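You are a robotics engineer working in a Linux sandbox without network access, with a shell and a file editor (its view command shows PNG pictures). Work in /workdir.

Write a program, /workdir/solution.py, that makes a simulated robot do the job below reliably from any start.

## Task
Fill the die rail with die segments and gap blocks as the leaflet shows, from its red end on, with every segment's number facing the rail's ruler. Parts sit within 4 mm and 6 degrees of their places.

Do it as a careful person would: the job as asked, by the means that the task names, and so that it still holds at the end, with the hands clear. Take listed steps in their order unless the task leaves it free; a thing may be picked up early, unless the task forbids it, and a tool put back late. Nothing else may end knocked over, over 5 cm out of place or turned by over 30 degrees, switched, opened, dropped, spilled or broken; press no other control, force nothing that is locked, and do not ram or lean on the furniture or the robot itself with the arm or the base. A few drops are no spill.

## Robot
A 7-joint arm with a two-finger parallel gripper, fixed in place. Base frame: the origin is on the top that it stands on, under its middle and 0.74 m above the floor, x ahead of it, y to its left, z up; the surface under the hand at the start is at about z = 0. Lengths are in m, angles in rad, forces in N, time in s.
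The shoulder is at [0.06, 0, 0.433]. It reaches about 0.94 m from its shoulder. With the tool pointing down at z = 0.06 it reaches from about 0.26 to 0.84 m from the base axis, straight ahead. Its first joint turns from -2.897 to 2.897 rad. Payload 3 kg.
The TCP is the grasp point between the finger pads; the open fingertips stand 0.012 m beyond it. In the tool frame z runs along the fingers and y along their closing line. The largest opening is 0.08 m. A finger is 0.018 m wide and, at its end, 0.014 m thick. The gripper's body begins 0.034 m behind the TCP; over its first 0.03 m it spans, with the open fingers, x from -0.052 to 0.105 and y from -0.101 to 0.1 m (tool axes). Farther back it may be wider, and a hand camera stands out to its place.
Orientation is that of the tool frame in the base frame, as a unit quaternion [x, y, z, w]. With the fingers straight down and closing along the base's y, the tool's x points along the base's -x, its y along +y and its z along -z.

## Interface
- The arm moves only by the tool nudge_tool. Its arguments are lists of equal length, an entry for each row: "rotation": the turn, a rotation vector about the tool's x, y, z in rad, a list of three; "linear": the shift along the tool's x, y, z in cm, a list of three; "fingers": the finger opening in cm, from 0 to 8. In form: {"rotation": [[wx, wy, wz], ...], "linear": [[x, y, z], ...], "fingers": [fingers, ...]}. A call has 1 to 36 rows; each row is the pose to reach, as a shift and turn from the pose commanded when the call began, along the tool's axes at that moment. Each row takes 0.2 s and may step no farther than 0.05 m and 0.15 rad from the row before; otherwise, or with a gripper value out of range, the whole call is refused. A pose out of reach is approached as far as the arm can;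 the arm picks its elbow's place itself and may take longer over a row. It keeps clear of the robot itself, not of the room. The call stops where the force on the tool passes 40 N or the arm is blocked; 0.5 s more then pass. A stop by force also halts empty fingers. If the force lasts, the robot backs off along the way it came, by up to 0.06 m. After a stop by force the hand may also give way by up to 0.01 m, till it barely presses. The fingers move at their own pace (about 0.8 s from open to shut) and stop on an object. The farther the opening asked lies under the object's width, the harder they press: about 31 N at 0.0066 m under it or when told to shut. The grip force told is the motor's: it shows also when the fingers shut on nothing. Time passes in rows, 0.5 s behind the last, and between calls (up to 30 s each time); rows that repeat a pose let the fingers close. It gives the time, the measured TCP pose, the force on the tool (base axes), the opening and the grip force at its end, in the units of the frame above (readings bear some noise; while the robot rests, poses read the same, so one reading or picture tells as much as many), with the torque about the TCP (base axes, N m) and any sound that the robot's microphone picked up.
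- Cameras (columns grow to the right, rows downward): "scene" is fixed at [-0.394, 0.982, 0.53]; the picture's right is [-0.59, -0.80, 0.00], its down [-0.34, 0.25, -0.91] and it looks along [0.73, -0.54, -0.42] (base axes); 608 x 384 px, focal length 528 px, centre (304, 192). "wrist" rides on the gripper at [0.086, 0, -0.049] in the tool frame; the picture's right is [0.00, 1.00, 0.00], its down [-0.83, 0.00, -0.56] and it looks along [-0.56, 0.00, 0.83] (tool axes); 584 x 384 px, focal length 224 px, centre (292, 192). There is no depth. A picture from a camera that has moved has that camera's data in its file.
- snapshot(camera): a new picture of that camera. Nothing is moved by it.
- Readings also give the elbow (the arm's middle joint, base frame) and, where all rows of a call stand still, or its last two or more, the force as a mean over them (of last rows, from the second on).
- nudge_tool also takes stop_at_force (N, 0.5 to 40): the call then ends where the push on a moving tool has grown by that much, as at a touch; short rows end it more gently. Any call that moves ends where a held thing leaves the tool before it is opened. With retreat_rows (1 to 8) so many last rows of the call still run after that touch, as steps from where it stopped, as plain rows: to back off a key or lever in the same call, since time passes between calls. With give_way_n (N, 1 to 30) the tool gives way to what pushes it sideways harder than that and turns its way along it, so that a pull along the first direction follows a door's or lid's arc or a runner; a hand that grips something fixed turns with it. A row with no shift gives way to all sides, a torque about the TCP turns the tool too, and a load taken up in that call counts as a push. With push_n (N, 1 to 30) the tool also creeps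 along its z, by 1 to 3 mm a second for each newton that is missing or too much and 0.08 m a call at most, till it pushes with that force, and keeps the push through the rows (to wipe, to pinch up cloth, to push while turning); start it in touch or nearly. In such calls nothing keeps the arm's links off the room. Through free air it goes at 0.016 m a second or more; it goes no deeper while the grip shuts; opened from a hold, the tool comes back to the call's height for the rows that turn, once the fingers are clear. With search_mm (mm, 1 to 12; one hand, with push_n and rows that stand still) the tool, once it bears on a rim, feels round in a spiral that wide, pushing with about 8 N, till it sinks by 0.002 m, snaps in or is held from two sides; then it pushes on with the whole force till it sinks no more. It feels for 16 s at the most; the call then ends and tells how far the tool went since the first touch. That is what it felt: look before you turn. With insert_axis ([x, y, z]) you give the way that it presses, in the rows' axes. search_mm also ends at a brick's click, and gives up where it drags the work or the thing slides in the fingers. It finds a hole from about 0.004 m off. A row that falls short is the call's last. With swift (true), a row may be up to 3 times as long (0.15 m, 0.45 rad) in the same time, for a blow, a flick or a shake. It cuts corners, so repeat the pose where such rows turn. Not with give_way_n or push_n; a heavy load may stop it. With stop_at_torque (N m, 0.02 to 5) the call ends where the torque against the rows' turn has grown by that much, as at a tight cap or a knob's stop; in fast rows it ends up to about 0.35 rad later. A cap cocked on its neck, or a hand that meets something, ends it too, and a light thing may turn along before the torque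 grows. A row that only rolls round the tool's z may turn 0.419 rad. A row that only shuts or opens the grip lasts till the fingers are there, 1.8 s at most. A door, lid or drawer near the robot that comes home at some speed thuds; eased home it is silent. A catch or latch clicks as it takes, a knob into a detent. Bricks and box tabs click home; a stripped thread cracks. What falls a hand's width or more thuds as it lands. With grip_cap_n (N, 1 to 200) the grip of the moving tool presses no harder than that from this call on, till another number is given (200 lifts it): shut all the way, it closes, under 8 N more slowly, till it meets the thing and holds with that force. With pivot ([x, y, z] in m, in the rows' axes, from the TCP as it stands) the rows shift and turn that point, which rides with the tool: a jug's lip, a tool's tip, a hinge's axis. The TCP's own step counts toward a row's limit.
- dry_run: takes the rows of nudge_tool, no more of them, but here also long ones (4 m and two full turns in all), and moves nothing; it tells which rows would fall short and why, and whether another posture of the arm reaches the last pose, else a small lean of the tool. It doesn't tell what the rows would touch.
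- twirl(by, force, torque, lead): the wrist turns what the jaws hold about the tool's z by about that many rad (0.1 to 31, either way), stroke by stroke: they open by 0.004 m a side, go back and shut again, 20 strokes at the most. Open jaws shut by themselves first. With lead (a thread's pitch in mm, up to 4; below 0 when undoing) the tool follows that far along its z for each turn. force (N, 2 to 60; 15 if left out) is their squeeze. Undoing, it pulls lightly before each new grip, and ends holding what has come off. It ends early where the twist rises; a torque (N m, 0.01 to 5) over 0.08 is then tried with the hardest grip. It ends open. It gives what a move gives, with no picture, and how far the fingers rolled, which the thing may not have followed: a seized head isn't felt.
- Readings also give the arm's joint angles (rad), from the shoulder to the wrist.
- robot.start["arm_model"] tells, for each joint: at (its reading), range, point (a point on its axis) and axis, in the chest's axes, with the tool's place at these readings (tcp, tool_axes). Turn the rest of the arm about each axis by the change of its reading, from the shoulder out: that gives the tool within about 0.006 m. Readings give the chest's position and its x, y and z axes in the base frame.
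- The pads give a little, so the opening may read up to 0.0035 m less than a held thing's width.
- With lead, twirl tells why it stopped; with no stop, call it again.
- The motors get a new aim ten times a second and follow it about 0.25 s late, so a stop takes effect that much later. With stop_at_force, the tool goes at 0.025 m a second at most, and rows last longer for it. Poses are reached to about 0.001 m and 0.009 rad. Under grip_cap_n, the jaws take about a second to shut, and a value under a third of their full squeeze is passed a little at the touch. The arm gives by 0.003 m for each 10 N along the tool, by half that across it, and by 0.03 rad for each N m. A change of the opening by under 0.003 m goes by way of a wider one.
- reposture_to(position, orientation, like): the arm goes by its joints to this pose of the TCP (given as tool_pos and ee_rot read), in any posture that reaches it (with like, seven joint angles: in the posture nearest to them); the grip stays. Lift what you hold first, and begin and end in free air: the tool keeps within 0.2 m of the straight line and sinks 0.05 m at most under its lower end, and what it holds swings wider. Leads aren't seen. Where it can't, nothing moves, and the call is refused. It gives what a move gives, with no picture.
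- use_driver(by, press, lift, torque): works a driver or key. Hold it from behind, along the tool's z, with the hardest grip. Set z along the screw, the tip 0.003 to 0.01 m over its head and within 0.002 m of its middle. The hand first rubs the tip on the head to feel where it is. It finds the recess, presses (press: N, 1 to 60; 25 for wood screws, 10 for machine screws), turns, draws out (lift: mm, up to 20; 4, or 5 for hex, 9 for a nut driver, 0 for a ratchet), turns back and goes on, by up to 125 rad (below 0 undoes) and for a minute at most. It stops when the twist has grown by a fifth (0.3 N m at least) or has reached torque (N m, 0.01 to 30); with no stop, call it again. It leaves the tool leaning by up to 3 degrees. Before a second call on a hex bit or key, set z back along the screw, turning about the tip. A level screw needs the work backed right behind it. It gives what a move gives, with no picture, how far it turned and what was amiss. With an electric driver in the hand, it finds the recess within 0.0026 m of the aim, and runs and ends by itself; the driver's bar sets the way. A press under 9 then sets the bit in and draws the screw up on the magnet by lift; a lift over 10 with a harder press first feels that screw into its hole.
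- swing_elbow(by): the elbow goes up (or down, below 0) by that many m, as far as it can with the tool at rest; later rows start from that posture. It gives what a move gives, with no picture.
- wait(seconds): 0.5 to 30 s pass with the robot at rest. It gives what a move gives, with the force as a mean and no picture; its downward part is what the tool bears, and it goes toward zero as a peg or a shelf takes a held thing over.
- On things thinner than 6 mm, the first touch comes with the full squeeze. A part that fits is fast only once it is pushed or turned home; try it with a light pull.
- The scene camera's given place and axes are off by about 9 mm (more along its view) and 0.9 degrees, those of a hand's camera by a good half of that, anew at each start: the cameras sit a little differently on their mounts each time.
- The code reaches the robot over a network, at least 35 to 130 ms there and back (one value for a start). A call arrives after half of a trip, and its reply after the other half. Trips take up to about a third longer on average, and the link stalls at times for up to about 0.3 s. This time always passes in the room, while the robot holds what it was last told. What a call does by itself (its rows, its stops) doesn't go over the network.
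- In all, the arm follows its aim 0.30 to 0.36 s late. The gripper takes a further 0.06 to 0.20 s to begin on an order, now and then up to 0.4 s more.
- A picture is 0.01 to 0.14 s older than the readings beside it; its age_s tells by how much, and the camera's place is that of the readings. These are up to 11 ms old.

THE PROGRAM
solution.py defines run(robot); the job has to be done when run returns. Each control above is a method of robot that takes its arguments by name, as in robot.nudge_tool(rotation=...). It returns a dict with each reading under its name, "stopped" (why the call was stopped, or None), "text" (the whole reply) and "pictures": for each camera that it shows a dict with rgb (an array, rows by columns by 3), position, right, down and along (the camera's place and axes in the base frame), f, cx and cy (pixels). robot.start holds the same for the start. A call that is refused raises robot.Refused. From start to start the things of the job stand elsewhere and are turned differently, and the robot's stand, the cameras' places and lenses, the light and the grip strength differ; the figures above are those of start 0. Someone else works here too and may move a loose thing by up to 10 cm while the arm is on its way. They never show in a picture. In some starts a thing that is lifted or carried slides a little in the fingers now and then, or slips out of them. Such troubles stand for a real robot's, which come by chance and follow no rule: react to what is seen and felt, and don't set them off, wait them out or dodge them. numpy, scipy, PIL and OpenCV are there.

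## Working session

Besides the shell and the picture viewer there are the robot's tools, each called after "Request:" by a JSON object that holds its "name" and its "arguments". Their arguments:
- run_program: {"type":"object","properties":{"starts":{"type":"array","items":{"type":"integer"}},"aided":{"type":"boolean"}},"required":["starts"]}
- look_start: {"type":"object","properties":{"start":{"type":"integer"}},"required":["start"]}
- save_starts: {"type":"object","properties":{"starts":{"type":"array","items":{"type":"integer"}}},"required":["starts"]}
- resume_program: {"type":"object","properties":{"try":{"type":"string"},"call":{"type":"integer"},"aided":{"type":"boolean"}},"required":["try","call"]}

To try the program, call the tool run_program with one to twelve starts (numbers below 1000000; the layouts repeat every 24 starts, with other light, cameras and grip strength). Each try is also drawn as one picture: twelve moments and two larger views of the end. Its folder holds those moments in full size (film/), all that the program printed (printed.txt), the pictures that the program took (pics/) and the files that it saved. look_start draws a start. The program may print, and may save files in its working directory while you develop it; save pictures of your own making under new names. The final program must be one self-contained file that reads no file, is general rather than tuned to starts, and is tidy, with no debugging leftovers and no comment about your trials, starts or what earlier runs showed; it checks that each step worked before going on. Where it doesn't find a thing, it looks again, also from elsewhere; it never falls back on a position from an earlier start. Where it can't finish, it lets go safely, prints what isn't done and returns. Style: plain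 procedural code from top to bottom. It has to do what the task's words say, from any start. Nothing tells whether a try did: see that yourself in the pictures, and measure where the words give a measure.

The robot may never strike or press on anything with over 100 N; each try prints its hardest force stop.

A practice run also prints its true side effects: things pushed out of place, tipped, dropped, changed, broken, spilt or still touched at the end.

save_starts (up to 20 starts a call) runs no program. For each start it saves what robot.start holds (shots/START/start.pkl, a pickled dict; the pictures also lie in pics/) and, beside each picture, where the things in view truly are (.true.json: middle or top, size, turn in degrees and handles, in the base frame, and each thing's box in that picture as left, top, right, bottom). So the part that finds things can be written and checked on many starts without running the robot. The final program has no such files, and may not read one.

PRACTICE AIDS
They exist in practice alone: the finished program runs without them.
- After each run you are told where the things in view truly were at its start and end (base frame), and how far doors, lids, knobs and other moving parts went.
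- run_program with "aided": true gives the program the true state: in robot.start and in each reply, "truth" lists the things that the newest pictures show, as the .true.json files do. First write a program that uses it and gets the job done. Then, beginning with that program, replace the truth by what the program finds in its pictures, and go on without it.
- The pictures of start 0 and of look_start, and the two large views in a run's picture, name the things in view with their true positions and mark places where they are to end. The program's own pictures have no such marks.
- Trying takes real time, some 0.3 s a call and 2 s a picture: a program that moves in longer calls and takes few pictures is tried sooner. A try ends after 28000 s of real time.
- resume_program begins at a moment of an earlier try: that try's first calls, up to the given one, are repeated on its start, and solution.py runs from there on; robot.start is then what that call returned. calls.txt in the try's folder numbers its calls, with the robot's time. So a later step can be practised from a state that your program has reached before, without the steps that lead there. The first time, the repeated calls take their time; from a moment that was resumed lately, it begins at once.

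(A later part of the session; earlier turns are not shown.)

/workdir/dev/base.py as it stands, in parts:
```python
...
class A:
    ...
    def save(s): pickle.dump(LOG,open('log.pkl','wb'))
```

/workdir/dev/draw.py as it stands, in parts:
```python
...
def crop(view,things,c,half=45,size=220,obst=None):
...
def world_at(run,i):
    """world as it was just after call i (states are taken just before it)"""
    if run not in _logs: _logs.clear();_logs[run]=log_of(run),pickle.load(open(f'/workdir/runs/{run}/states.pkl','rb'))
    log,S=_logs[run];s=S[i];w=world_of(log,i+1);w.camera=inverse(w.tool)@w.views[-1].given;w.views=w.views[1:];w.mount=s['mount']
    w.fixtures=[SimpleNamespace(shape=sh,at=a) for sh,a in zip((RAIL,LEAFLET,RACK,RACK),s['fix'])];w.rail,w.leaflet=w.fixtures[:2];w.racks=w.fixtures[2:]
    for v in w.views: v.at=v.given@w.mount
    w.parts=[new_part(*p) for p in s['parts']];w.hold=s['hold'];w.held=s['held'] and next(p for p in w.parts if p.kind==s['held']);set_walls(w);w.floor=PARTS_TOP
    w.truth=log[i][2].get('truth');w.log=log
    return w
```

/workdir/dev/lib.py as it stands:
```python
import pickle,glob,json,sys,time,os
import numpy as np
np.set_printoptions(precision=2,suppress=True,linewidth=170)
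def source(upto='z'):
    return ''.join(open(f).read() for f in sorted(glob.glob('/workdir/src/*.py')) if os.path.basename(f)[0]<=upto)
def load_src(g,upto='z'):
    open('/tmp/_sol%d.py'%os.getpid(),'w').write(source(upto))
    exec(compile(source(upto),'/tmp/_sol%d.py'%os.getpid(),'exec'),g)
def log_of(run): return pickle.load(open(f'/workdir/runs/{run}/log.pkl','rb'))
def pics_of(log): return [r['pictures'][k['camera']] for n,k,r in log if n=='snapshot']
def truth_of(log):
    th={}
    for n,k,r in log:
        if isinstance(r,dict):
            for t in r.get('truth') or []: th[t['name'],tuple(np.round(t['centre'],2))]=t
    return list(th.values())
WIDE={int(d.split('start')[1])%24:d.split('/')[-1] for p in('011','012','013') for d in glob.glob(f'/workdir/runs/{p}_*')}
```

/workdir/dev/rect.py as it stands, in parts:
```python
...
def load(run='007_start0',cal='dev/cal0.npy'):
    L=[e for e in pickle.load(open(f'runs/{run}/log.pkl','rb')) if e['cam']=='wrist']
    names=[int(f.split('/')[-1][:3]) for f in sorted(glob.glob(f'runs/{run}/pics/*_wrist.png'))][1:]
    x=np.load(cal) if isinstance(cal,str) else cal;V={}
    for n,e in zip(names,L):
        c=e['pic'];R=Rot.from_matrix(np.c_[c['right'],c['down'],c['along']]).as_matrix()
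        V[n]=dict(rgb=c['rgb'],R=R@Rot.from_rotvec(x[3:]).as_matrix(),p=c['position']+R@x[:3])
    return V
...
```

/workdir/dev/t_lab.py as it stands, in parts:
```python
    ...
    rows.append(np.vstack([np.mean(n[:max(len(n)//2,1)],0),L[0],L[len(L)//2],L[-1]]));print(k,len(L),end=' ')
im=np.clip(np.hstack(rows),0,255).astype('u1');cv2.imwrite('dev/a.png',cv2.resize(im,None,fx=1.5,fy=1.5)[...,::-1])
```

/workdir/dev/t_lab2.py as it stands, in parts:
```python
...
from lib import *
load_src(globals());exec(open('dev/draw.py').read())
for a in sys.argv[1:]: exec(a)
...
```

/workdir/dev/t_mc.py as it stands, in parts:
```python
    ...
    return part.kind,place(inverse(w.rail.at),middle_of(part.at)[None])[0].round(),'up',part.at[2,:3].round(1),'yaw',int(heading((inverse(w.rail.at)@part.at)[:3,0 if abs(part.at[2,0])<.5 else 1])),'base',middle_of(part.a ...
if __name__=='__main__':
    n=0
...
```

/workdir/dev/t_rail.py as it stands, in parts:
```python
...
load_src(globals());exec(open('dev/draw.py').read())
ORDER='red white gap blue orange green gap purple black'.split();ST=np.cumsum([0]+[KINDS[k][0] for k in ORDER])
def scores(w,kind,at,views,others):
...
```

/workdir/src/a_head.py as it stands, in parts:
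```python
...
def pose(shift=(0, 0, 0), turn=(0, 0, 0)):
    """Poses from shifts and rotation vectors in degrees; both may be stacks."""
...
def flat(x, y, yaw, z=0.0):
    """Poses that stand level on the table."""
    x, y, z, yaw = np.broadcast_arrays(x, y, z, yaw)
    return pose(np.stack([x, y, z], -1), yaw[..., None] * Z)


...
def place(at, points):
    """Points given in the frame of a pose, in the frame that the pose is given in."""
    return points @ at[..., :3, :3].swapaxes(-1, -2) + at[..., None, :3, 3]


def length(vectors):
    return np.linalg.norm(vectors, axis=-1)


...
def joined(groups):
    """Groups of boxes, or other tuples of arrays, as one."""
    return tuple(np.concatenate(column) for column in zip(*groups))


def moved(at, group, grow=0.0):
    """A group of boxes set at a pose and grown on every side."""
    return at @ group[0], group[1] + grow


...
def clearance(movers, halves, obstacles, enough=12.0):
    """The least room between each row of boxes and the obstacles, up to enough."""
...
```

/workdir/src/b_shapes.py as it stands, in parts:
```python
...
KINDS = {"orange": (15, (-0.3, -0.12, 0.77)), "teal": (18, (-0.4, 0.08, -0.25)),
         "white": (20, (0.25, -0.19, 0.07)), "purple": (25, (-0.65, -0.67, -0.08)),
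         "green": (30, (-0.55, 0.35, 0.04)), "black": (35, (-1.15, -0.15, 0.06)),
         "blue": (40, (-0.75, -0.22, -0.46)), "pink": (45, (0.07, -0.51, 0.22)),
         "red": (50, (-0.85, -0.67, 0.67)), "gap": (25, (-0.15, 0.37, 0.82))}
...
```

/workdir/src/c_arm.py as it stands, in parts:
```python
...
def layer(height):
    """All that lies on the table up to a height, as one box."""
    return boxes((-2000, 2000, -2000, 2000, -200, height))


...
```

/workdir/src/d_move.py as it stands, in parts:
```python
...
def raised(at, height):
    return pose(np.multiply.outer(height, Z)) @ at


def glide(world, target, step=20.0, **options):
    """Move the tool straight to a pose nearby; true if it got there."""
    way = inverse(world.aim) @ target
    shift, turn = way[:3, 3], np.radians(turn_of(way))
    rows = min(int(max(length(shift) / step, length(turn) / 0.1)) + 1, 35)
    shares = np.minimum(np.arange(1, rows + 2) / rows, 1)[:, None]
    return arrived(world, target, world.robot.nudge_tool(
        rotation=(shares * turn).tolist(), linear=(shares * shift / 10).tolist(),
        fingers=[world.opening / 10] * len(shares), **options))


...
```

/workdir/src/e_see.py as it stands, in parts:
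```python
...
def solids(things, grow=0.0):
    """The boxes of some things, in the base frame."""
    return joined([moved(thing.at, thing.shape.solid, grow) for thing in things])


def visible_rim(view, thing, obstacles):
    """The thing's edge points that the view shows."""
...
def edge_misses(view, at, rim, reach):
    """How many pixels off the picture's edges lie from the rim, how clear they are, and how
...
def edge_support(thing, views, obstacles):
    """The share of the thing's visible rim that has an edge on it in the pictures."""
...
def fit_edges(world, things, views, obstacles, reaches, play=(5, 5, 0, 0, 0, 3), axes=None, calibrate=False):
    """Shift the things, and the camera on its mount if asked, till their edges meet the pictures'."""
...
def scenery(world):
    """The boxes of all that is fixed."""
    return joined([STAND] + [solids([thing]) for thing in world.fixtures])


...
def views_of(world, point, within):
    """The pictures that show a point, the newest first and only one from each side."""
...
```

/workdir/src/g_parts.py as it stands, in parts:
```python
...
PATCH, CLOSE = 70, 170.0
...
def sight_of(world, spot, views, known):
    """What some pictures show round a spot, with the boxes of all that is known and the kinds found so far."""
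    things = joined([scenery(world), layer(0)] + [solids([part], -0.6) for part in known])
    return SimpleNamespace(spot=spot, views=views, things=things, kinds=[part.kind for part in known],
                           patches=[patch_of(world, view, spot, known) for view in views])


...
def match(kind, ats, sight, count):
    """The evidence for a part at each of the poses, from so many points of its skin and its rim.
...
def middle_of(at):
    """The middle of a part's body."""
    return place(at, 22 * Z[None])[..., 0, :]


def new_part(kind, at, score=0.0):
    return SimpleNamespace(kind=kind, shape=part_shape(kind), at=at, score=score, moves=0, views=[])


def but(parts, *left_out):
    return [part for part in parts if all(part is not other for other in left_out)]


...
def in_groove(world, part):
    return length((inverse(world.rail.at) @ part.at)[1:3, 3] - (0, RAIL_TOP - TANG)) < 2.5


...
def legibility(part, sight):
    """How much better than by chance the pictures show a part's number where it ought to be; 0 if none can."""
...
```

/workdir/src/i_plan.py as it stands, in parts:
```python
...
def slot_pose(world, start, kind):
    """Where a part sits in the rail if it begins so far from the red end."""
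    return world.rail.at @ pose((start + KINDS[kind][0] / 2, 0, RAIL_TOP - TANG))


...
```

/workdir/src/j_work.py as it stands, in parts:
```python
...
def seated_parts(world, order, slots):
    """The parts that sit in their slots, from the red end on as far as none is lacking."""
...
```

```bash
cd /workdir; grep -n "" runs/027_start184/out.txt | sed -n '/orange . tilt/,$p' | grep -v "gripped\|lifted\|at grip" | sed 's/  */ /g' | cut -c1-140 | grep -v "guess . \[('[a-z]*', \(-\|0\.[0-5]\).*\] \[ *-\?[0-9]*\. *-\?[0-9][0-9]" | head -110
```

```text
92:4 orange Y tilt 0 [ 7. 0. 29.] op 46.0 rail 0 cost 1.3 call 168
93: confirm 1 [('orange', 3.5, 0.5), ('orange', 3.5, 0.51)] shift 0.8 behind 0.0 -1.3
97: in hand [-0.7 0. 0. ] [ 0. -0.8 -0. ] 1.1 0.47
98: lowered 4.0 0 [ 3.3 -0.2 0.8] [-2.2 1.9 0.4]
99: short 6.5 stopped in row 9: the force on the tool changed by as much as was asked; the commanded pos call 183
100: slid [ 0.5 -0.2 0.7] [-1.1 -0.5 -2.1]
101: confirm 1 [('orange', -0.3, 0.58), ('orange', -0.3, 0.58)] shift 1.0 behind 0.0 -1.1
102: confirm 3 [('orange', 0.9, 0.57), ('orange', 1.0, 0.56)] shift 0.2 behind 0.1 -2.2
103: guess 3 [('orange', 1.1, 0.55, 6.6, ''), ('teal', 0.8, 0.58, 5.6, '')] [143. 0. 45.] 1.0
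104:restock False
105:restock False
106:spot 2.9 [560. 60. 0.]
107: guess 2 [('gap', 6.5, 0.87, 15.2, ''), ('gap', 4.7, 0.44, 9.2, '')] [557. 60. 22.] 1.0
108:spot 2.8 [128. 84. 0.]
109: guess 2 [('green', 7.4, 0.59, 14.3, ''), ('green', 6.0, 0.49, 10.9, '')] [136. 74. 22.] 1.0
110:spot 2.8 [104. 180. 0.]
111: guess 2 [('purple', 5.2, 0.77, 14.3, ''), ('purple', 3.7, 0.59, 9.6, '')] [112. 176. 22.] 1.0
112:spot 2.6 [218. 60. 0.]
113: guess 2 [('black', 7.8, 0.75, 16.2, ''), ('black', 6.0, 0.65, 12.5, '')] [228. 63. 22.] 1.0
114:spot 2.1 [-100. 108. 0.]
115: guess 2 [('pink', 7.0, 0.75, 15.9, ''), ('pink', 4.6, 0.69, 11.5, '')] [-106. 115. 31.] 1.0
116:spot 1.2 [572. 60. 0.]
118:spot 1.1 [-100. 96. 0.]
120:spot 1.0 [566. 102. 0.]
121: guess 2 [('teal', 2.3, 0.76, 9.8, ''), ('orange', 1.8, 0.68, 8.6, '')] [564. 114. 31.] 1.0
122: guess 3 [('teal', 2.1, 0.79, 10.0, ''), ('orange', 1.6, 0.67, 8.3, '')] [564. 114. 31.] 1.0
123:spot 1.0 [116. 180. 0.]
125:restock False
126:spot 2.8 [140. 84. 0.]
127: guess 2 [('green', 7.3, 0.56, 14.0, ''), ('green', 6.1, 0.46, 10.0, '')] [135. 75. 22.] 1.0
128:spot 2.9 [110. 180. 0.]
129: guess 2 [('purple', 6.5, 0.66, 14.0, ''), ('purple', 5.1, 0.56, 9.7, '')] [111. 176. 22.] 1.0
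130:spot 2.8 [560. 60. 0.]
131: guess 2 [('gap', 6.4, 0.89, 15.3, ''), ('gap', 5.1, 0.39, 9.0, '')] [558. 61. 22.] 1.0
132:spot 2.8 [218. 60. 0.]
133: guess 2 [('black', 8.2, 0.69, 15.1, ''), ('black', 6.9, 0.49, 11.8, '')] [228. 63. 22.] 1.0
134:spot 1.9 [-106. 108. 0.]
135: guess 2 [('pink', 8.3, 0.77, 17.3, ''), ('pink', 5.4, 0.59, 11.4, '')] [-106. 115. 31.] 1.0
136:spot 1.5 [572. 120. 0.]
137: guess 2 [('teal', 2.3, 0.75, 9.7, ''), ('orange', 2.0, 0.63, 7.2, '')] [565. 114. 31.] 1.0
138:spot 1.4 [140. -18. 0.]
139: guess 2 [('orange', 1.6, 0.69, 8.6, ''), ('teal', 1.2, 0.69, 7.1, '')] [142. -1. 45.] 1.0
140:spot 1.0 [560. 72. 0.]
142:spot 1.0 [110. 168. 0.]
144:spot 1.0 [218. 72. 0.]
146:spot 0.9 [128. 84. 0.]
148:5 green Y tilt 0 [ 0. 0. 37.] op 46.0 rail 0 cost 0.6 call 335
149: confirm 1 [('green', 6.0, 0.49), ('green', 6.0, 0.49)] shift 0.3 behind 0.0 -1.9
153: in hand [ 0.1 -0. -0. ] [ 0. -0.6 -0. ] 0.4 0.61
154: lowered 4.0 0 [ 4.7 -0.2 0.7] [-2.6 1.2 -1.9]
155: short 5.7 stopped in row 10: the force on the tool changed by as much as was asked; the commanded po call 346
156: slid [-0.3 -0.6 0.6] [-1.4 -0.3 -3.2]
157: confirm 1 [('green', 0.1, 0.63), ('green', 0.6, 0.64)] shift 1.3 behind 0.5 -1.7
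158:6 gap X tilt 10 [ 0. 7. 21.] op 39.0 mat 0 cost 3.7 call 350
159: confirm 1 [('gap', 5.4, 0.89), ('gap', 5.4, 0.89)] shift 1.5 behind 0.0 0.0
163: in hand [-1.1 -0. -2.5] [-0. -4.7 0. ] 3.6 0.72
164: short 1.8 stopped in row 7: the force on the tool changed by as much as was asked; the commanded pos call 369
165: set down [ 0.5 -0.3 -0.3] [-0.2 -0.2 0.9]
166: confirm 1 [('gap', 6.0, 0.9), ('gap', 6.1, 0.9)] shift 0.9 behind 0.1 0.1
167:6 gap Y tilt 0 [-3. 0. 29.] op 46.0 rail 0 cost 1.3 call 373
168: confirm 1 [('gap', 5.8, 0.92), ('gap', 5.8, 0.92)] shift 0.9 behind 0.1 0.0
172: in hand [-0.5 0. -0.7] [-0. 0.8 0. ] 0.9 0.8
173: short 3.6 stopped in row 18: the force on the tool changed by as much as was asked; the commanded po call 387
174: throat [-4.4 0.1 7.8] [ 0. 0.2 -0.1]
175: lowered 4.0 0 [-5.3 0.6 1.7] [-1.1 0.5 0.6]
176: short 6.1 stopped in row 10: the force on the tool changed by as much as was asked; the commanded po call 389
177: slid [-0.1 0.5 0.8] [-1.4 -1. -0.3]
178: confirm 1 [('gap', 2.9, 0.9), ('gap', 3.0, 0.9)] shift 0.5 behind 0.1 0.1
179:7 purple Y tilt 10 [ 3. 0. 31.] op 46.0 rail 0 cost 1.0 call 393
180: confirm 1 [('purple', 5.7, 0.59), ('purple', 5.7, 0.59)] shift 0.3 behind 0.0 -2.1
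184: in hand [-0.9 -0. 0.1] [ 0. -0.6 -0. ] 1.2 0.53
185: short 3.3 stopped in row 18: the force on the tool changed by as much as was asked; the commanded po call 405
186: throat [ 4.2 -0.1 7.5] [-0.8 -0.2 -2. ]
187: lowered 4.0 0 [ 5. -0.6 0.2] [-0.1 1.4 -3.4]
188: short 6.0 stopped in row 9: the force on the tool changed by as much as was asked; the commanded pos call 407
189: slid [ 0.2 -0.7 0.3] [-1.1 -0.5 -1.3]
190: confirm 1 [('purple', -0.1, 0.63), ('purple', -0.1, 0.63)] shift 0.9 behind 0.0 -2.0
191:8 black Y tilt 10 [ 0. 0. 31.] op 46.0 rail 0 cost 1.2 call 411
192: confirm 1 [('black', 4.5, 0.61), ('black', 4.5, 0.61)] shift 0.7 behind 0.0 -0.3
196: in hand [ 0.7 -0. -1. ] [ 0. 0. -0.] 1.3 0.49
197: short 1.2 stopped in row 18: the force on the tool changed by as much as was asked; the commanded po call 422
198: throat [ 1.6 -0.5 5.3] [-0.7 0.7 -3.1]
199: lowered 1.5 0 [ 1.1 -0.9 0.6] [-0.1 0.8 -3. ]
200: short 6.0 stopped in row 7: the force on the tool changed by as much as was asked; the commanded pos call 424
201: slid [ 0. -0.5 1. ] [-0.2 1. -2.5]
202: confirm 1 [('black', 0.4, 0.6), ('black', 0.4, 0.6)] shift 1.0 behind 0.0 -1.8
203: confirm 3 [('black', 1.9, 0.6), ('black', 2.2, 0.6)] shift 1.0 behind 0.3 -2.2
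204: guess 3 [('black', 2.4, 0.59, 8.4, ''), ('black', 2.3, 0.51, 6.3, '')] [248. -1. 45.] 1.0
205:inspect
206: confirm 4 [('red', 2.4, 0.68), ('red', 2.4, 0.68)] shift 1.0 behind 0.0 -4.3
207: confirm 4 [('white', 0.5, 0.67), ('white', 0.6, 0.67)] shift 1.2 behind 0.1 -3.6
208: confirm 4 [('gap', 1.3, 0.87), ('gap', 1.4, 0.87)] shift 0.2 behind 0.0 0.0
209: confirm 4 [('blue', 3.1, 0.7), ('blue', 3.1, 0.7)] shift 0.7 behind 0.0 -5.2
210: confirm 4 [('orange', 0.6, 0.58), ('orange', 0.6, 0.58)] shift 0.6 behind 0.0 -3.8
211: confirm 4 [('orange', 0.6, 0.58), ('orange', 0.6, 0.58)] shift 0.6 behind 0.0 -3.8
212: guess 4 [('orange', 0.7, 0.59, 8.1, ''), ('orange', 0.5, 0.53, 6.3, '')] [143. -0. 45.] 1.0
213:restock False
214:spot 2.8 [188. 6. 0.]
215: guess 2 [('green', 1.9, 0.56, 7.5, ''), ('purple', 1.5, 0.56, 7.0, '')] [166. -0. 45.] 1.0
216: guess 3 [('pink', 3.2, 0.67, 9.9, ''), ('green', 2.4, 0.7, 9.4, '')] [157. 0. 45.] 1.0
217: guess 4 [('green', 2.6, 0.63, 10.2, ''), ('pink', 3.1, 0.67, 8.7, '')] [165. -0. 45.] 1.0
218:spot 2.6 [194. -6. 0.]
219: guess 4 [('purple', 2.9, 0.63, 10.6, ''), ('gap', 2.4, 0.64, 8.7, '')] [218. 0. 45.] 1.0
220:spot 2.4 [-112. 96. 0.]
221: guess 2 [('pink', 8.6, 0.69, 17.2, ''), ('blue', 6.0, 0.66, 10.9, '')] [-106. 115. 31.] 1.0
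222:spot 1.8 [194. 18. 0.]
223: guess 4 [('gap', 1.7, 0.74, 9.1, ''), ('gap', 1.5, 0.57, 7.2, '')] [192. 0. 45.] 1.0
224:spot 1.4 [200. 6. 0.]
225: guess 4 [('orange', -0.6, 0.29, 1.0, 'L'), ('orange', -1.8, 0.24, 0.7, '')] [200. -6. 74.] 0.9
226:spot 1.0 [-100. 96. 0.]
```

```bash
cd /workdir && for r in runs/02[0457]_*; do [ -f $r/out.txt ] && echo $r $(grep "confirm . \[('orange'" $r/out.txt | sed -E "s/.*confirm (.) \[\('orange', ([-0-9.]+), ([0-9.]+)\).*behind ([-0-9.]+) .*/\1:\2,\3,\4/" | tr '\n' ' '); done
```

```text
runs/020_start150 1:4.7,0.75,0.2 1:1.0,0.81,0.1 4:0.4,0.64,0.0
runs/020_start151 1:4.1,0.69,0.0 1:1.2,0.78,0.1 3:0.6,0.65,0.1
runs/020_start152 1:3.7,0.71,0.0 1:0.1,0.75,0.0 4:0.3,0.77,0.3
runs/020_start153 1:4.6,0.68,0.0 1:0.8,0.82,0.0 4:0.4,0.72,0.0
runs/020_start155 1:1.8,0.74,0.4 1:5.8,0.77,0.2 1:5.2,0.84,0.0 1:4.4,0.86,0.0 1:4.2,0.73,0.0 1:0.9,0.8,0.1 4:0.5,0.71,0.8
runs/020_start156 1:4.5,0.81,0.1 1:4.4,0.78,0.1 1:4.0,0.66,0.0 1:0.8,0.72,0.3 4:0.5,0.72,0.1
runs/020_start157 1:4.4,0.84,0.1 1:-0.0,0.84,0.0 4:0.4,0.81,0.0
runs/020_start159 1:3.9,0.87,0.0 1:6.8,0.71,0.1 1:6.6,0.72,0.0 1:4.0,0.83,1.4 3:5.6,0.74,1.0 1:5.4,0.64,0.1 1:3.6,0.83,0.5 3:3.2,0.72,0.8 1:4.1,0.81,0.0 1:-0.2,0.71,0.0 4:0.4,0.7,0.0
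runs/024_start160 1:5.8,0.8,0.1 1:0.1,0.79,0.0 4:0.7,0.69,0.0
runs/024_start161 1:4.5,0.92,0.1 1:0.1,0.86,0.0 4:0.7,0.82,0.0
runs/024_start162 1:4.4,0.81,0.1 1:0.9,0.77,0.0 3:0.5,0.8,0.0
runs/024_start163 1:3.7,0.71,0.0 1:-0.0,0.73,0.0 4:0.3,0.7,0.6
runs/024_start164 1:4.4,0.7,0.1 1:3.7,0.66,0.0 1:3.1,0.72,0.0 1:-0.4,0.71,0.0 3:0.6,0.74,0.6
runs/024_start165 1:4.2,0.65,0.1 1:0.9,0.71,0.0 3:0.6,0.7,0.0
runs/024_start166 1:4.5,0.84,0.1 1:1.2,0.83,0.0 4:0.5,0.81,0.0
runs/024_start167 1:4.6,0.67,0.3 1:4.8,0.69,0.3 1:4.4,0.81,0.2 1:1.1,0.86,0.0 4:0.5,0.83,0.0
runs/024_start168 1:4.3,0.71,0.0 1:0.9,0.86,0.2 4:0.3,0.8,0.0
runs/024_start169 1:4.2,0.82,0.0 1:-0.2,0.75,0.0 4:0.5,0.81,0.1
runs/024_start170 1:4.5,0.76,0.0 1:4.4,0.79,0.0 1:4.5,0.86,0.1 1:0.8,0.79,0.1 4:0.4,0.78,0.0
runs/024_start171 1:4.0,0.75,0.0 1:0.9,0.71,0.0 4:0.5,0.64,0.0
runs/025_start1007 1:4.7,0.74,0.0 1:4.7,0.63,0.3 1:4.2,0.79,0.2 1:1.1,0.7,0.0 4:0.8,0.68,0.3
runs/025_start172 1:4.8,0.77,0.0 1:4.2,0.63,0.3 1:4.0,0.76,0.1 1:-0.0,0.77,0.0 3:1.2,0.71,0.0
runs/025_start173 1:4.0,0.8,0.1 1:0.8,0.8,0.0 4:0.7,0.78,0.0
runs/025_start178 1:1.9,0.67,0.0 1:4.3,0.7,0.0 1:5.5,0.84,0.0 1:3.9,0.83,0.2 1:4.4,0.8,0.0 1:0.3,0.84,0.0 4:0.4,0.79,0.0
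runs/025_start182 1:4.0,0.64,0.0 1:1.0,0.79,0.1 4:0.5,0.72,0.0
runs/025_start187 1:3.7,0.69,0.0 1:-0.2,0.7,0.0 3:0.5,0.66,0.2
runs/025_start201 1:4.3,0.77,0.0 1:0.6,0.85,0.2 3:0.6,0.77,0.3
runs/025_start214 1:4.1,0.77,0.0 1:0.7,0.75,0.0 4:0.5,0.79,0.0
runs/025_start333 1:4.4,0.75,0.0 1:1.1,0.82,0.3 3:0.8,0.78,0.0
runs/025_start4242 1:4.2,0.77,0.1 1:0.7,0.86,0.0 4:0.4,0.83,0.3
runs/025_start777777 1:4.3,0.7,0.0 1:0.6,0.82,0.3 3:0.7,0.76,0.0
runs/025_start90210 1:4.5,0.77,0.0 1:1.0,0.83,0.0 3:0.5,0.77,0.0
runs/027_start180 1:4.6,0.79,0.0 1:4.4,0.65,0.1 1:4.2,0.64,0.1 1:0.9,0.69,0.0 3:0.5,0.67,0.0 3:0.5,0.65,0.3
runs/027_start183 1:3.9,0.67,0.0 1:4.2,0.65,0.1 1:3.7,0.69,0.4 1:0.9,0.71,0.0 4:0.2,0.64,0.0 4:0.2,0.68,0.1
runs/027_start184 1:3.5,0.5,0.0 1:-0.3,0.58,0.0 3:0.9,0.57,0.1 4:0.6,0.58,0.0 4:0.6,0.58,0.0
```

```bash
cd /workdir && cat > dev/t_dim.py <<'E'
import sys;sys.path.insert(0,'dev')
from lib import *
load_src(globals());exec(open('dev/draw.py').read())
from PIL import Image
rows=[]
for run in ['027_start184','027_start183','025_start4242']:
    log=log_of(run);S=pickle.load(open(f'runs/{run}/states.pkl','rb'))
    idx=[i for i in S if log[i][0]=='snapshot' and sum(p[1][2,3]>22 and p[1][2,3]<24 for p in S[i]['parts'])==9 and not S[i]['held']]
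    i=idx[min(len(idx)-1,9)];w=world_at(run,i)
    p=next(p for p in w.parts if p.kind=='orange');vs=views_of(w,middle_of(p.at),2.3*CLOSE)[:4]
    th=joined([scenery(w),layer(0)]+[solids([q],-.6) for q in but(w.parts,p)]+[moved(p.at,p.shape.core,-.6)])
    print(run,i,[(v.mat.round(2),round(edge_support(p,[v],th),2)) for v in vs])
    rows.append(np.hstack([crop(v,[p],middle_of(p.at),45,300,th) for v in (vs*4)[:4]]))
Image.fromarray(np.vstack(rows)).save('dev/a.png')
E
python3 dev/t_dim.py
```

```text
027_start184 439 [(array([ 4.3 ,  0.23, -0.05], dtype=float32), np.float64(0.33)), (array([ 4.36,  0.23, -0.05], dtype=float32), np.float64(0.5)), (array([ 4.05,  0.23, -0.05], dtype=float32), np.float64(0.51)), (array([ 4.25,  0.23, -0.05], dtype=float32), np.float64(0.56))]
027_start183 368 [(array([ 4.41,  0.27, -0.04], dtype=float32), np.float64(0.55)), (array([ 4.46,  0.27, -0.04], dtype=float32), np.float64(0.63)), (array([ 4.24,  0.28, -0.04], dtype=float32), np.float64(0.39)), (array([ 4.32,  0.28, -0.04], dtype=float32), np.float64(0.48))]
025_start4242 254 [(array([ 4.5 ,  0.23, -0.07], dtype=float32), np.float64(0.76)), (array([ 4.56,  0.23, -0.07], dtype=float32), np.float64(0.59)), (array([ 4.48,  0.23, -0.07], dtype=float32), np.float64(0.66)), (array([ 4.49,  0.24, -0.07], dtype=float32), np.float64(0.74))]
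```

View /workdir/dev/a.png

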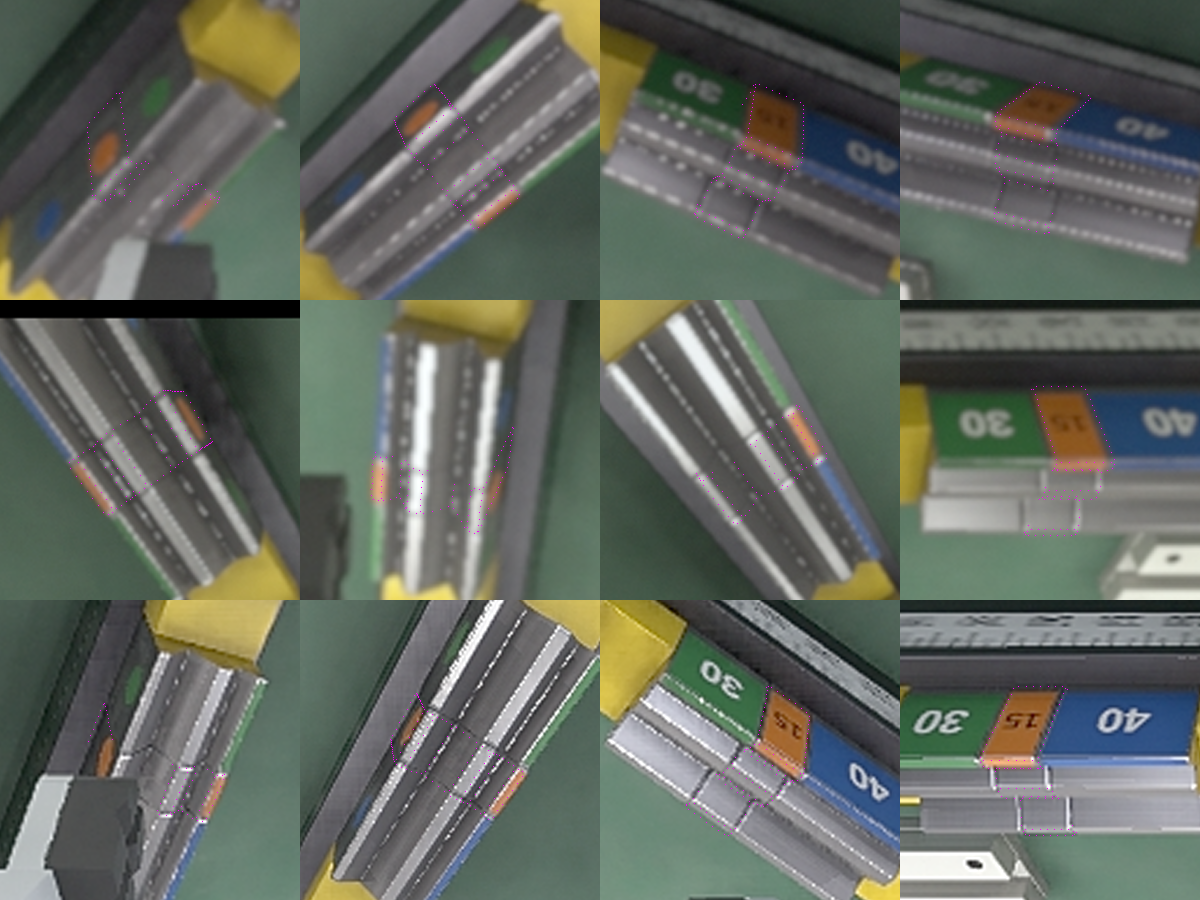

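```bash
cd /workdir && nproc && cat > dev/t_seat.py <<'E'
import sys;sys.path.insert(0,'dev')
from lib import *
load_src(globals());exec(open('dev/draw.py').read())
from multiprocessing import Pool
import cv2 as _c;_c.setNumThreads(1)
ORDER='red white gap blue orange green gap purple black'.split()
def noseam(part,views,obst,others):
    hits=[np.zeros(8)]
    for v in views:
        rim=visible_rim(v,part,obst)
        if len(rim) and others:
            rim=rim[clearance(pose(place(part.at,rim[:,0]))[:,None],np.zeros(3),solids(others),3)>1.5]
        if len(rim):
            m,c=edge_misses(v,part.at,rim,2.5)[:2];hits.append((np.abs(m)<1.2)&(c>.1))
    return np.concatenate(hits).mean()
def feats(w,p,at,views,known):
    q=new_part(p.kind,at);spot=middle_of(at);s=sight_of(w,spot,views,known)
    q.score=match(q.kind,at[None],s,700)[0]
    play=(1.5,.5,0,0,0,0);ob=joined([s.things,moved(q.at,q.shape.core,-.6)])
    fit_edges(w,[q],views,ob,(3,2.5,2,1.5,1.5),play,w.rail.at)
    return q.score,edge_support(q,views,ob),noseam(q,views,ob,known),legibility(q,s),length(middle_of(q.at)-spot)
def one(run):
    log=log_of(run);S=pickle.load(open(f'runs/{run}/states.pkl','rb'));out=[]
    ks=sorted(S);cnt=lambda i:sum(22.5<p[1][2,3]<23.5 and p[1][2,2]>.999 for p in S[i]['parts'])
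    snaps=[i for i in ks if log[i][0]=='snapshot' and not S[i]['held'] and S[i]['fix']]
    seen=set();full=[]
    for i in snaps:
        n=cnt(i)
        if n==9: full.append(i)
        if n and n not in seen and log[i-1][0]=='nudge_tool':
            seen.add(n);w=world_at(run,i);w.views=w.views[-1:];w.sought=None
            starts=np.cumsum([0]+[KINDS[k][0] for k in ORDER]);slots=[slot_pose(w,s,k) for s,k in zip(starts,ORDER)]
            st=seated_parts(w,ORDER,slots)
            if len(st)!=n: continue
            p=st[-1];kn=but(w.parts,p)
            out.append((run,'one','true',p.kind,*feats(w,p,p.at,w.views,kn)))
            for dz in (-6,-11): out.append((run,'one','low%d'%-dz,p.kind,*feats(w,p,raised(p.at,dz),w.views,kn)))
            if n<9:
                q=new_part(ORDER[n],slots[n]);out.append((run,'one','absent',q.kind,*feats(w,q,q.at,w.views,w.parts)))
    if len(full)>3:
        j=full[1]
        last=[i for i in full if all(log[k][0]!='nudge_tool' for k in range(j,i))][:7][-1]
        w=world_at(run,last);w.views=w.views[-sum(j<=i<=last for i in full):];w.sought=None
        for p in [p for p in w.parts if in_groove(w,p)]:
            vs=views_of(w,middle_of(p.at),2.3*CLOSE)[:4];kn=but(w.parts,p)
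            if not vs: continue
            out.append((run,'all','true',p.kind,*feats(w,p,p.at,vs,kn)))
            for dz in (-6,-11): out.append((run,'all','low%d'%-dz,p.kind,*feats(w,p,raised(p.at,dz),vs,kn)))
            out.append((run,'all','flip',p.kind,*feats(w,p,p.at@flat(0,0,180.),vs,kn)))
            out.append((run,'all','along',p.kind,*feats(w,p,p.at@pose((7,0,0)),vs,kn)))
    return out
if __name__=='__main__':
    runs=[d.split('/')[-1] for d in sorted(glob.glob('runs/02[0457]_*')) if os.path.exists(d+'/states.pkl')]
    with Pool(4) as P: R=sum(P.map(one,runs,1),[])
    pickle.dump(R,open('dev/seat.pkl','wb'))
    for mode in('one','all'):
      for grp in('orange','white','gap','other'):
        for case in('true','absent','low6','low11','flip','along'):
            A=np.array([r[4:] for r in R if r[1]==mode and r[2]==case and (r[3]==grp or grp=='other' and r[3] not in('orange','white','gap'))])
            if len(A): print(mode,grp,case,len(A),*[n+' '+' '.join('%.2f'%v for v in np.percentile(A[:,k],[0,10,50,90,100]))+' |' for k,n in enumerate(['sc','sup','nos','leg'])])
E
OMP_NUM_THREADS=1 OPENBLAS_NUM_THREADS=1 timeout 570 python3 dev/t_seat.py
```

```text
2
```

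```bash
cd /workdir && python3 - <<'E'
s=open('dev/t_seat.py').read()
s=s.replace("def feats(w,p,at,views,known):\n    q=new_part(p.kind,at);spot=middle_of(at);s=sight_of(w,spot,views,known)",
"C={}\ndef feats(w,p,at,views,known):\n    q=new_part(p.kind,at);spot=middle_of(at)\n    if C.get('p') is not p: C.update(p=p,s=sight_of(w,spot,views,known))\n    s=C['s']")
s=s.replace("Pool(4)","Pool(2)").replace("    return out\nif","    print(run,len(out),time.process_time(),file=sys.stderr,flush=True)\n    return out\nif")
open('dev/t_seat.py','w').write(s)
E
OMP_NUM_THREADS=1 OPENBLAS_NUM_THREADS=1 python3 dev/t_seat.py 2>/tmp/err.txt; tail -3 /tmp/err.txt
```

```text
Still running in the background as job /tmp/bash_jobs.1000/590ae9a72ea1 (pid 8536).
```

```bash
cat /tmp/bash_jobs.1000/590ae9a72ea1/stdout
```

```text
one orange true 35 sc -0.41 -0.20 0.78 1.07 1.25 | sup 0.58 0.70 0.79 0.85 0.86 | nos 0.60 0.70 0.79 0.85 0.88 | leg 0.00 0.00 0.00 0.00 0.00 |
one orange absent 35 sc -1.34 -0.91 -0.62 -0.34 -0.27 | sup 0.23 0.25 0.29 0.32 0.36 | nos 0.08 0.12 0.16 0.20 0.27 | leg 0.00 0.00 0.00 0.00 0.00 |
one orange low6 35 sc -2.21 -2.08 -1.83 -1.66 -1.37 | sup 0.29 0.36 0.45 0.54 0.56 | nos 0.29 0.38 0.45 0.54 0.56 | leg 0.00 0.00 0.00 0.00 0.00 |
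one orange low11 35 sc -3.22 -3.11 -2.96 -2.90 -2.83 | sup 0.21 0.27 0.35 0.43 0.46 | nos 0.21 0.27 0.35 0.44 0.46 | leg 0.00 0.00 0.00 0.00 0.00 |
one white true 35 sc -0.10 0.02 0.99 1.36 1.99 | sup 0.68 0.70 0.79 0.86 0.88 | nos 0.67 0.71 0.80 0.86 0.89 | leg 0.00 0.00 0.00 0.00 0.00 |
one white absent 35 sc -1.64 -1.35 -1.01 -0.77 -0.59 | sup 0.18 0.23 0.28 0.32 0.35 | nos 0.08 0.13 0.18 0.22 0.24 | leg 0.00 0.00 0.00 0.00 0.00 |
one white low6 35 sc -2.39 -2.24 -1.71 -1.25 0.33 | sup 0.32 0.39 0.51 0.64 0.81 | nos 0.34 0.41 0.51 0.66 0.86 | leg 0.00 0.00 0.00 0.00 0.00 |
one white low11 35 sc -3.61 -3.20 -2.93 -2.75 -0.85 | sup 0.26 0.29 0.37 0.43 0.75 | nos 0.26 0.29 0.38 0.45 0.78 | leg 0.00 0.00 0.00 0.00 0.00 |
one gap true 70 sc 0.53 1.26 1.94 3.24 3.89 | sup 0.72 0.76 0.87 0.92 0.92 | nos 0.72 0.76 0.85 0.90 0.92 | leg 0.00 0.00 0.00 0.00 0.00 |
one gap absent 70 sc -4.48 -2.94 -1.38 -0.82 -0.42 | sup 0.00 0.00 0.07 0.25 0.35 | nos 0.00 0.00 0.07 0.28 0.33 | leg 0.00 0.00 0.00 0.00 0.00 |
one gap low6 70 sc -1.83 -1.41 -0.79 0.34 0.81 | sup 0.04 0.16 0.35 0.54 0.69 | nos 0.04 0.16 0.33 0.50 0.66 | leg 0.00 0.00 0.00 0.00 0.00 |
one gap low11 70 sc -2.84 -2.75 -2.17 -0.99 -0.35 | sup 0.00 0.10 0.23 0.38 0.47 | nos 0.00 0.10 0.27 0.41 0.50 | leg 0.00 0.00 0.00 0.00 0.00 |
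one other true 175 sc -0.23 0.47 1.58 3.51 4.99 | sup 0.54 0.73 0.83 0.90 0.93 | nos 0.51 0.73 0.84 0.90 0.94 | leg 0.00 0.00 0.00 0.00 0.00 |
one other absent 140 sc -3.68 -2.97 -1.86 -0.80 -0.45 | sup 0.06 0.14 0.22 0.29 0.37 | nos 0.03 0.11 0.18 0.22 0.31 | leg 0.00 0.00 0.00 0.00 0.00 |
one other low6 175 sc -2.50 -2.14 -1.11 0.16 2.31 | sup 0.32 0.42 0.56 0.72 0.90 | nos 0.32 0.43 0.56 0.72 0.90 | leg 0.00 0.00 0.00 0.00 0.00 |
one other low11 175 sc -3.96 -3.36 -2.47 -1.52 0.63 | sup 0.22 0.34 0.41 0.51 0.81 | nos 0.22 0.33 0.41 0.53 0.82 | leg 0.00 0.00 0.00 0.00 0.00 |
all orange true 35 sc 0.28 0.34 0.48 0.68 1.34 | sup 0.58 0.65 0.74 0.81 0.84 | nos 0.63 0.67 0.79 0.86 0.90 | leg 0.21 0.25 0.31 0.35 0.40 |
all orange low6 35 sc -1.70 -1.65 -1.57 -1.38 -0.92 | sup 0.37 0.44 0.51 0.62 0.66 | nos 0.30 0.40 0.48 0.57 0.63 | leg -0.04 0.00 0.05 0.16 0.28 |
all orange low11 35 sc -2.95 -2.90 -2.75 -2.51 -2.27 | sup 0.38 0.41 0.49 0.58 0.60 | nos 0.39 0.43 0.49 0.57 0.60 | leg -0.15 -0.15 -0.15 -0.15 -0.08 |
all orange flip 35 sc 0.14 0.22 0.36 0.52 1.03 | sup 0.50 0.56 0.63 0.68 0.73 | nos 0.46 0.53 0.62 0.69 0.74 | leg -0.15 -0.15 -0.15 0.00 0.00 |
all orange along 35 sc -2.78 -2.59 -2.14 -1.71 -1.50 | sup 0.46 0.55 0.62 0.67 0.69 | nos 0.46 0.52 0.59 0.64 0.68 | leg -0.01 0.02 0.06 0.11 0.14 |
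all white true 35 sc 0.54 0.62 1.03 1.44 1.50 | sup 0.66 0.69 0.78 0.82 0.86 | nos 0.65 0.69 0.78 0.83 0.86 | leg 0.20 0.26 0.42 0.46 0.48 |
all white low6 35 sc -1.94 -1.83 -1.60 -1.33 -1.13 | sup 0.42 0.46 0.53 0.60 0.63 | nos 0.37 0.42 0.47 0.53 0.63 | leg -0.15 -0.15 -0.15 -0.02 0.05 |
all white low11 35 sc -3.30 -3.12 -2.80 -2.60 -2.47 | sup 0.44 0.48 0.55 0.63 0.65 | nos 0.36 0.40 0.47 0.58 0.60 | leg -0.15 -0.15 -0.15 -0.15 -0.15 |
all white flip 35 sc 0.35 0.53 0.75 1.17 1.34 | sup 0.53 0.59 0.65 0.69 0.73 | nos 0.51 0.57 0.64 0.69 0.71 | leg -0.15 -0.15 0.00 0.00 0.00 |
all white along 35 sc -2.38 -2.09 -1.73 -1.25 -0.87 | sup 0.43 0.45 0.49 0.55 0.56 | nos 0.43 0.44 0.48 0.54 0.57 | leg -0.15 -0.15 -0.15 -0.13 -0.11 |
all gap true 70 sc 0.87 1.40 1.88 2.15 2.50 | sup 0.76 0.88 0.92 0.94 0.96 | nos 0.67 0.85 0.90 0.92 0.93 | leg 0.00 0.00 0.00 0.00 0.00 |
all gap low6 70 sc -1.28 -0.93 -0.58 -0.26 0.04 | sup 0.32 0.38 0.46 0.53 0.66 | nos 0.02 0.03 0.13 0.33 0.48 | leg 0.00 0.00 0.00 0.00 0.00 |
all gap low11 70 sc -2.42 -2.18 -1.84 -1.57 -1.34 | sup 0.25 0.30 0.37 0.45 0.52 | nos 0.00 0.03 0.16 0.25 0.31 | leg 0.00 0.00 0.00 0.00 0.00 |
all gap flip 70 sc 0.85 1.42 1.86 2.16 2.42 | sup 0.76 0.88 0.92 0.94 0.96 | nos 0.67 0.85 0.90 0.92 0.93 | leg 0.00 0.00 0.00 0.00 0.00 |
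all gap along 70 sc -1.88 -0.89 -0.40 0.18 0.48 | sup 0.43 0.48 0.56 0.63 0.67 | nos 0.49 0.53 0.60 0.72 0.77 | leg 0.00 0.00 0.00 0.00 0.00 |
all other true 175 sc 0.72 1.48 2.88 4.23 5.27 | sup 0.60 0.70 0.79 0.86 0.92 | nos 0.62 0.71 0.80 0.88 0.93 | leg 0.00 0.16 0.28 0.38 0.45 |
all other low6 175 sc -1.64 -1.26 -0.08 0.92 2.78 | sup 0.34 0.45 0.52 0.59 0.70 | nos 0.28 0.42 0.50 0.58 0.70 | leg -0.15 -0.15 -0.11 0.14 0.36 |
all other low11 175 sc -3.12 -2.56 -1.63 -0.86 0.67 | sup 0.33 0.43 0.49 0.56 0.62 | nos 0.32 0.39 0.46 0.54 0.60 | leg -0.15 -0.15 -0.15 -0.11 0.00 |
all other flip 175 sc 0.37 1.00 1.93 3.03 4.27 | sup 0.46 0.56 0.65 0.72 0.80 | nos 0.46 0.55 0.64 0.71 0.80 | leg -0.15 -0.15 0.00 0.00 0.00 |
all other along 175 sc -2.53 -1.81 0.21 1.63 3.49 | sup 0.40 0.50 0.62 0.72 0.80 | nos 0.40 0.50 0.62 0.72 0.82 | leg -0.15 -0.15 -0.11 -0.06 0.03 |
027_start180 80 380.818621168
027_start183 80 388.106293265
027_start184 80 406.894184301
```

```bash
cd /workdir && cat > dev/t_seat2.py <<'E'
import pickle,re,numpy as np
R=pickle.load(open('dev/seat.pkl','rb'));rows=[]
for run in dict.fromkeys(r[0] for r in R):
    t=open(f'runs/{run}/out.txt').read();stock,rest=t.split('\nstock',1)
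    g=[(m[1],float(m[2]),float(m[3])) for m in re.finditer(r"guess \d \[\('(\w+)', (\S+), (\S+),",stock) if float(m[2])>2]
    conf=[float(m[3]) for m in re.finditer(r"confirm 1 \[\('(\w+)', (\S+), (\S+)\)",rest) if m[1]!='gap' and float(m[2])>2.5]
    hand=[float(m[1]) for m in re.finditer(r"in hand .* (\S+)\n",rest)]
    f=lambda mode,case,fn:fn([r[5] for r in R if r[0]==run and r[1]==mode and r[2]==case and r[3]!='gap'])
    rows.append((np.median([x[2] for x in g]),run[3:],min(conf),np.median(conf),*np.sort(hand)[:2],np.median(hand),f('one','true',min),f('all','true',min),f('one','absent',max),f('one','low11',np.median),f('all','low11',max)))
print('stock run confmin confmed hand0 hand1 handmed one_min all_min absent low11med alllow11max')
for r in sorted(rows): print('%.2f'%r[0],r[1].ljust(13),*['%.2f'%x for x in r[2:]])
E
python3 dev/t_seat2.py
```

```text
stock run confmin confmed hand0 hand1 handmed one_min all_min absent low11med alllow11max
0.67 _start184     0.49 0.61 0.47 0.49 0.61 0.58 0.58 0.26 0.34 0.52
0.70 _start183     0.51 0.67 0.58 0.58 0.69 0.71 0.60 0.25 0.41 0.47
0.72 _start156     0.66 0.78 0.63 0.69 0.75 0.72 0.69 0.28 0.38 0.55
0.73 _start171     0.59 0.69 0.53 0.57 0.64 0.65 0.63 0.33 0.42 0.51
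0.74 _start151     0.58 0.76 0.52 0.58 0.69 0.54 0.67 0.31 0.39 0.61
0.74 _start165     0.62 0.74 0.65 0.68 0.72 0.68 0.70 0.31 0.37 0.52
0.74 _start180     0.58 0.70 0.54 0.59 0.71 0.59 0.63 0.31 0.37 0.49
0.76 _start152     0.30 0.74 0.70 0.71 0.73 0.70 0.73 0.32 0.34 0.55
0.77 _start153     0.62 0.78 0.61 0.65 0.75 0.74 0.72 0.37 0.36 0.53
0.78 _start164     0.39 0.76 0.50 0.51 0.74 0.71 0.73 0.31 0.36 0.55
0.79 _start163     0.67 0.78 0.70 0.72 0.77 0.73 0.70 0.29 0.40 0.61
0.80 _start162     0.74 0.84 0.75 0.75 0.83 0.75 0.79 0.35 0.42 0.65
0.80 _start170     0.76 0.88 0.67 0.70 0.81 0.79 0.78 0.32 0.45 0.61
0.80 _start172     0.61 0.75 0.50 0.64 0.74 0.70 0.70 0.30 0.44 0.62
0.80 _start777777  0.51 0.76 0.52 0.66 0.75 0.74 0.75 0.31 0.37 0.63
0.81 _start1007    0.63 0.78 0.55 0.66 0.74 0.70 0.68 0.30 0.42 0.54
0.81 _start155     0.61 0.79 0.62 0.72 0.80 0.80 0.71 0.31 0.40 0.59
0.81 _start182     0.61 0.74 0.62 0.68 0.74 0.74 0.72 0.29 0.33 0.49
0.81 _start187     0.63 0.76 0.70 0.74 0.79 0.70 0.66 0.31 0.41 0.59
0.82 _start168     0.71 0.83 0.65 0.74 0.78 0.80 0.79 0.33 0.45 0.58
0.82 _start214     0.65 0.81 0.65 0.65 0.77 0.75 0.76 0.31 0.48 0.54
0.82 _start159     0.54 0.75 0.64 0.64 0.77 0.71 0.70 0.29 0.37 0.54
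0.83 _start150     0.66 0.75 0.66 0.68 0.75 0.71 0.63 0.26 0.38 0.54
0.83 _start157     0.69 0.84 0.69 0.72 0.74 0.80 0.75 0.29 0.37 0.54
0.83 _start160     0.65 0.71 0.64 0.66 0.72 0.68 0.66 0.27 0.37 0.54
0.84 _start161     0.65 0.86 0.31 0.57 0.80 0.86 0.83 0.31 0.44 0.59
0.84 _start333     0.66 0.81 0.68 0.69 0.77 0.82 0.75 0.30 0.38 0.56
0.84 _start4242    0.77 0.84 0.76 0.79 0.83 0.84 0.79 0.35 0.44 0.65
0.85 _start173     0.69 0.81 0.74 0.75 0.82 0.80 0.78 0.32 0.46 0.61
0.86 _start90210   0.61 0.82 0.74 0.75 0.80 0.79 0.75 0.31 0.44 0.55
0.87 _start167     0.67 0.85 0.67 0.76 0.80 0.86 0.79 0.36 0.41 0.62
0.87 _start169     0.52 0.81 0.64 0.65 0.82 0.75 0.81 0.32 0.36 0.65
0.87 _start178     0.66 0.81 0.71 0.71 0.78 0.70 0.77 0.31 0.41 0.59
0.87 _start201     0.53 0.83 0.55 0.75 0.78 0.68 0.77 0.31 0.41 0.60
0.88 _start166     0.65 0.79 0.72 0.75 0.78 0.83 0.75 0.29 0.43 0.58
```

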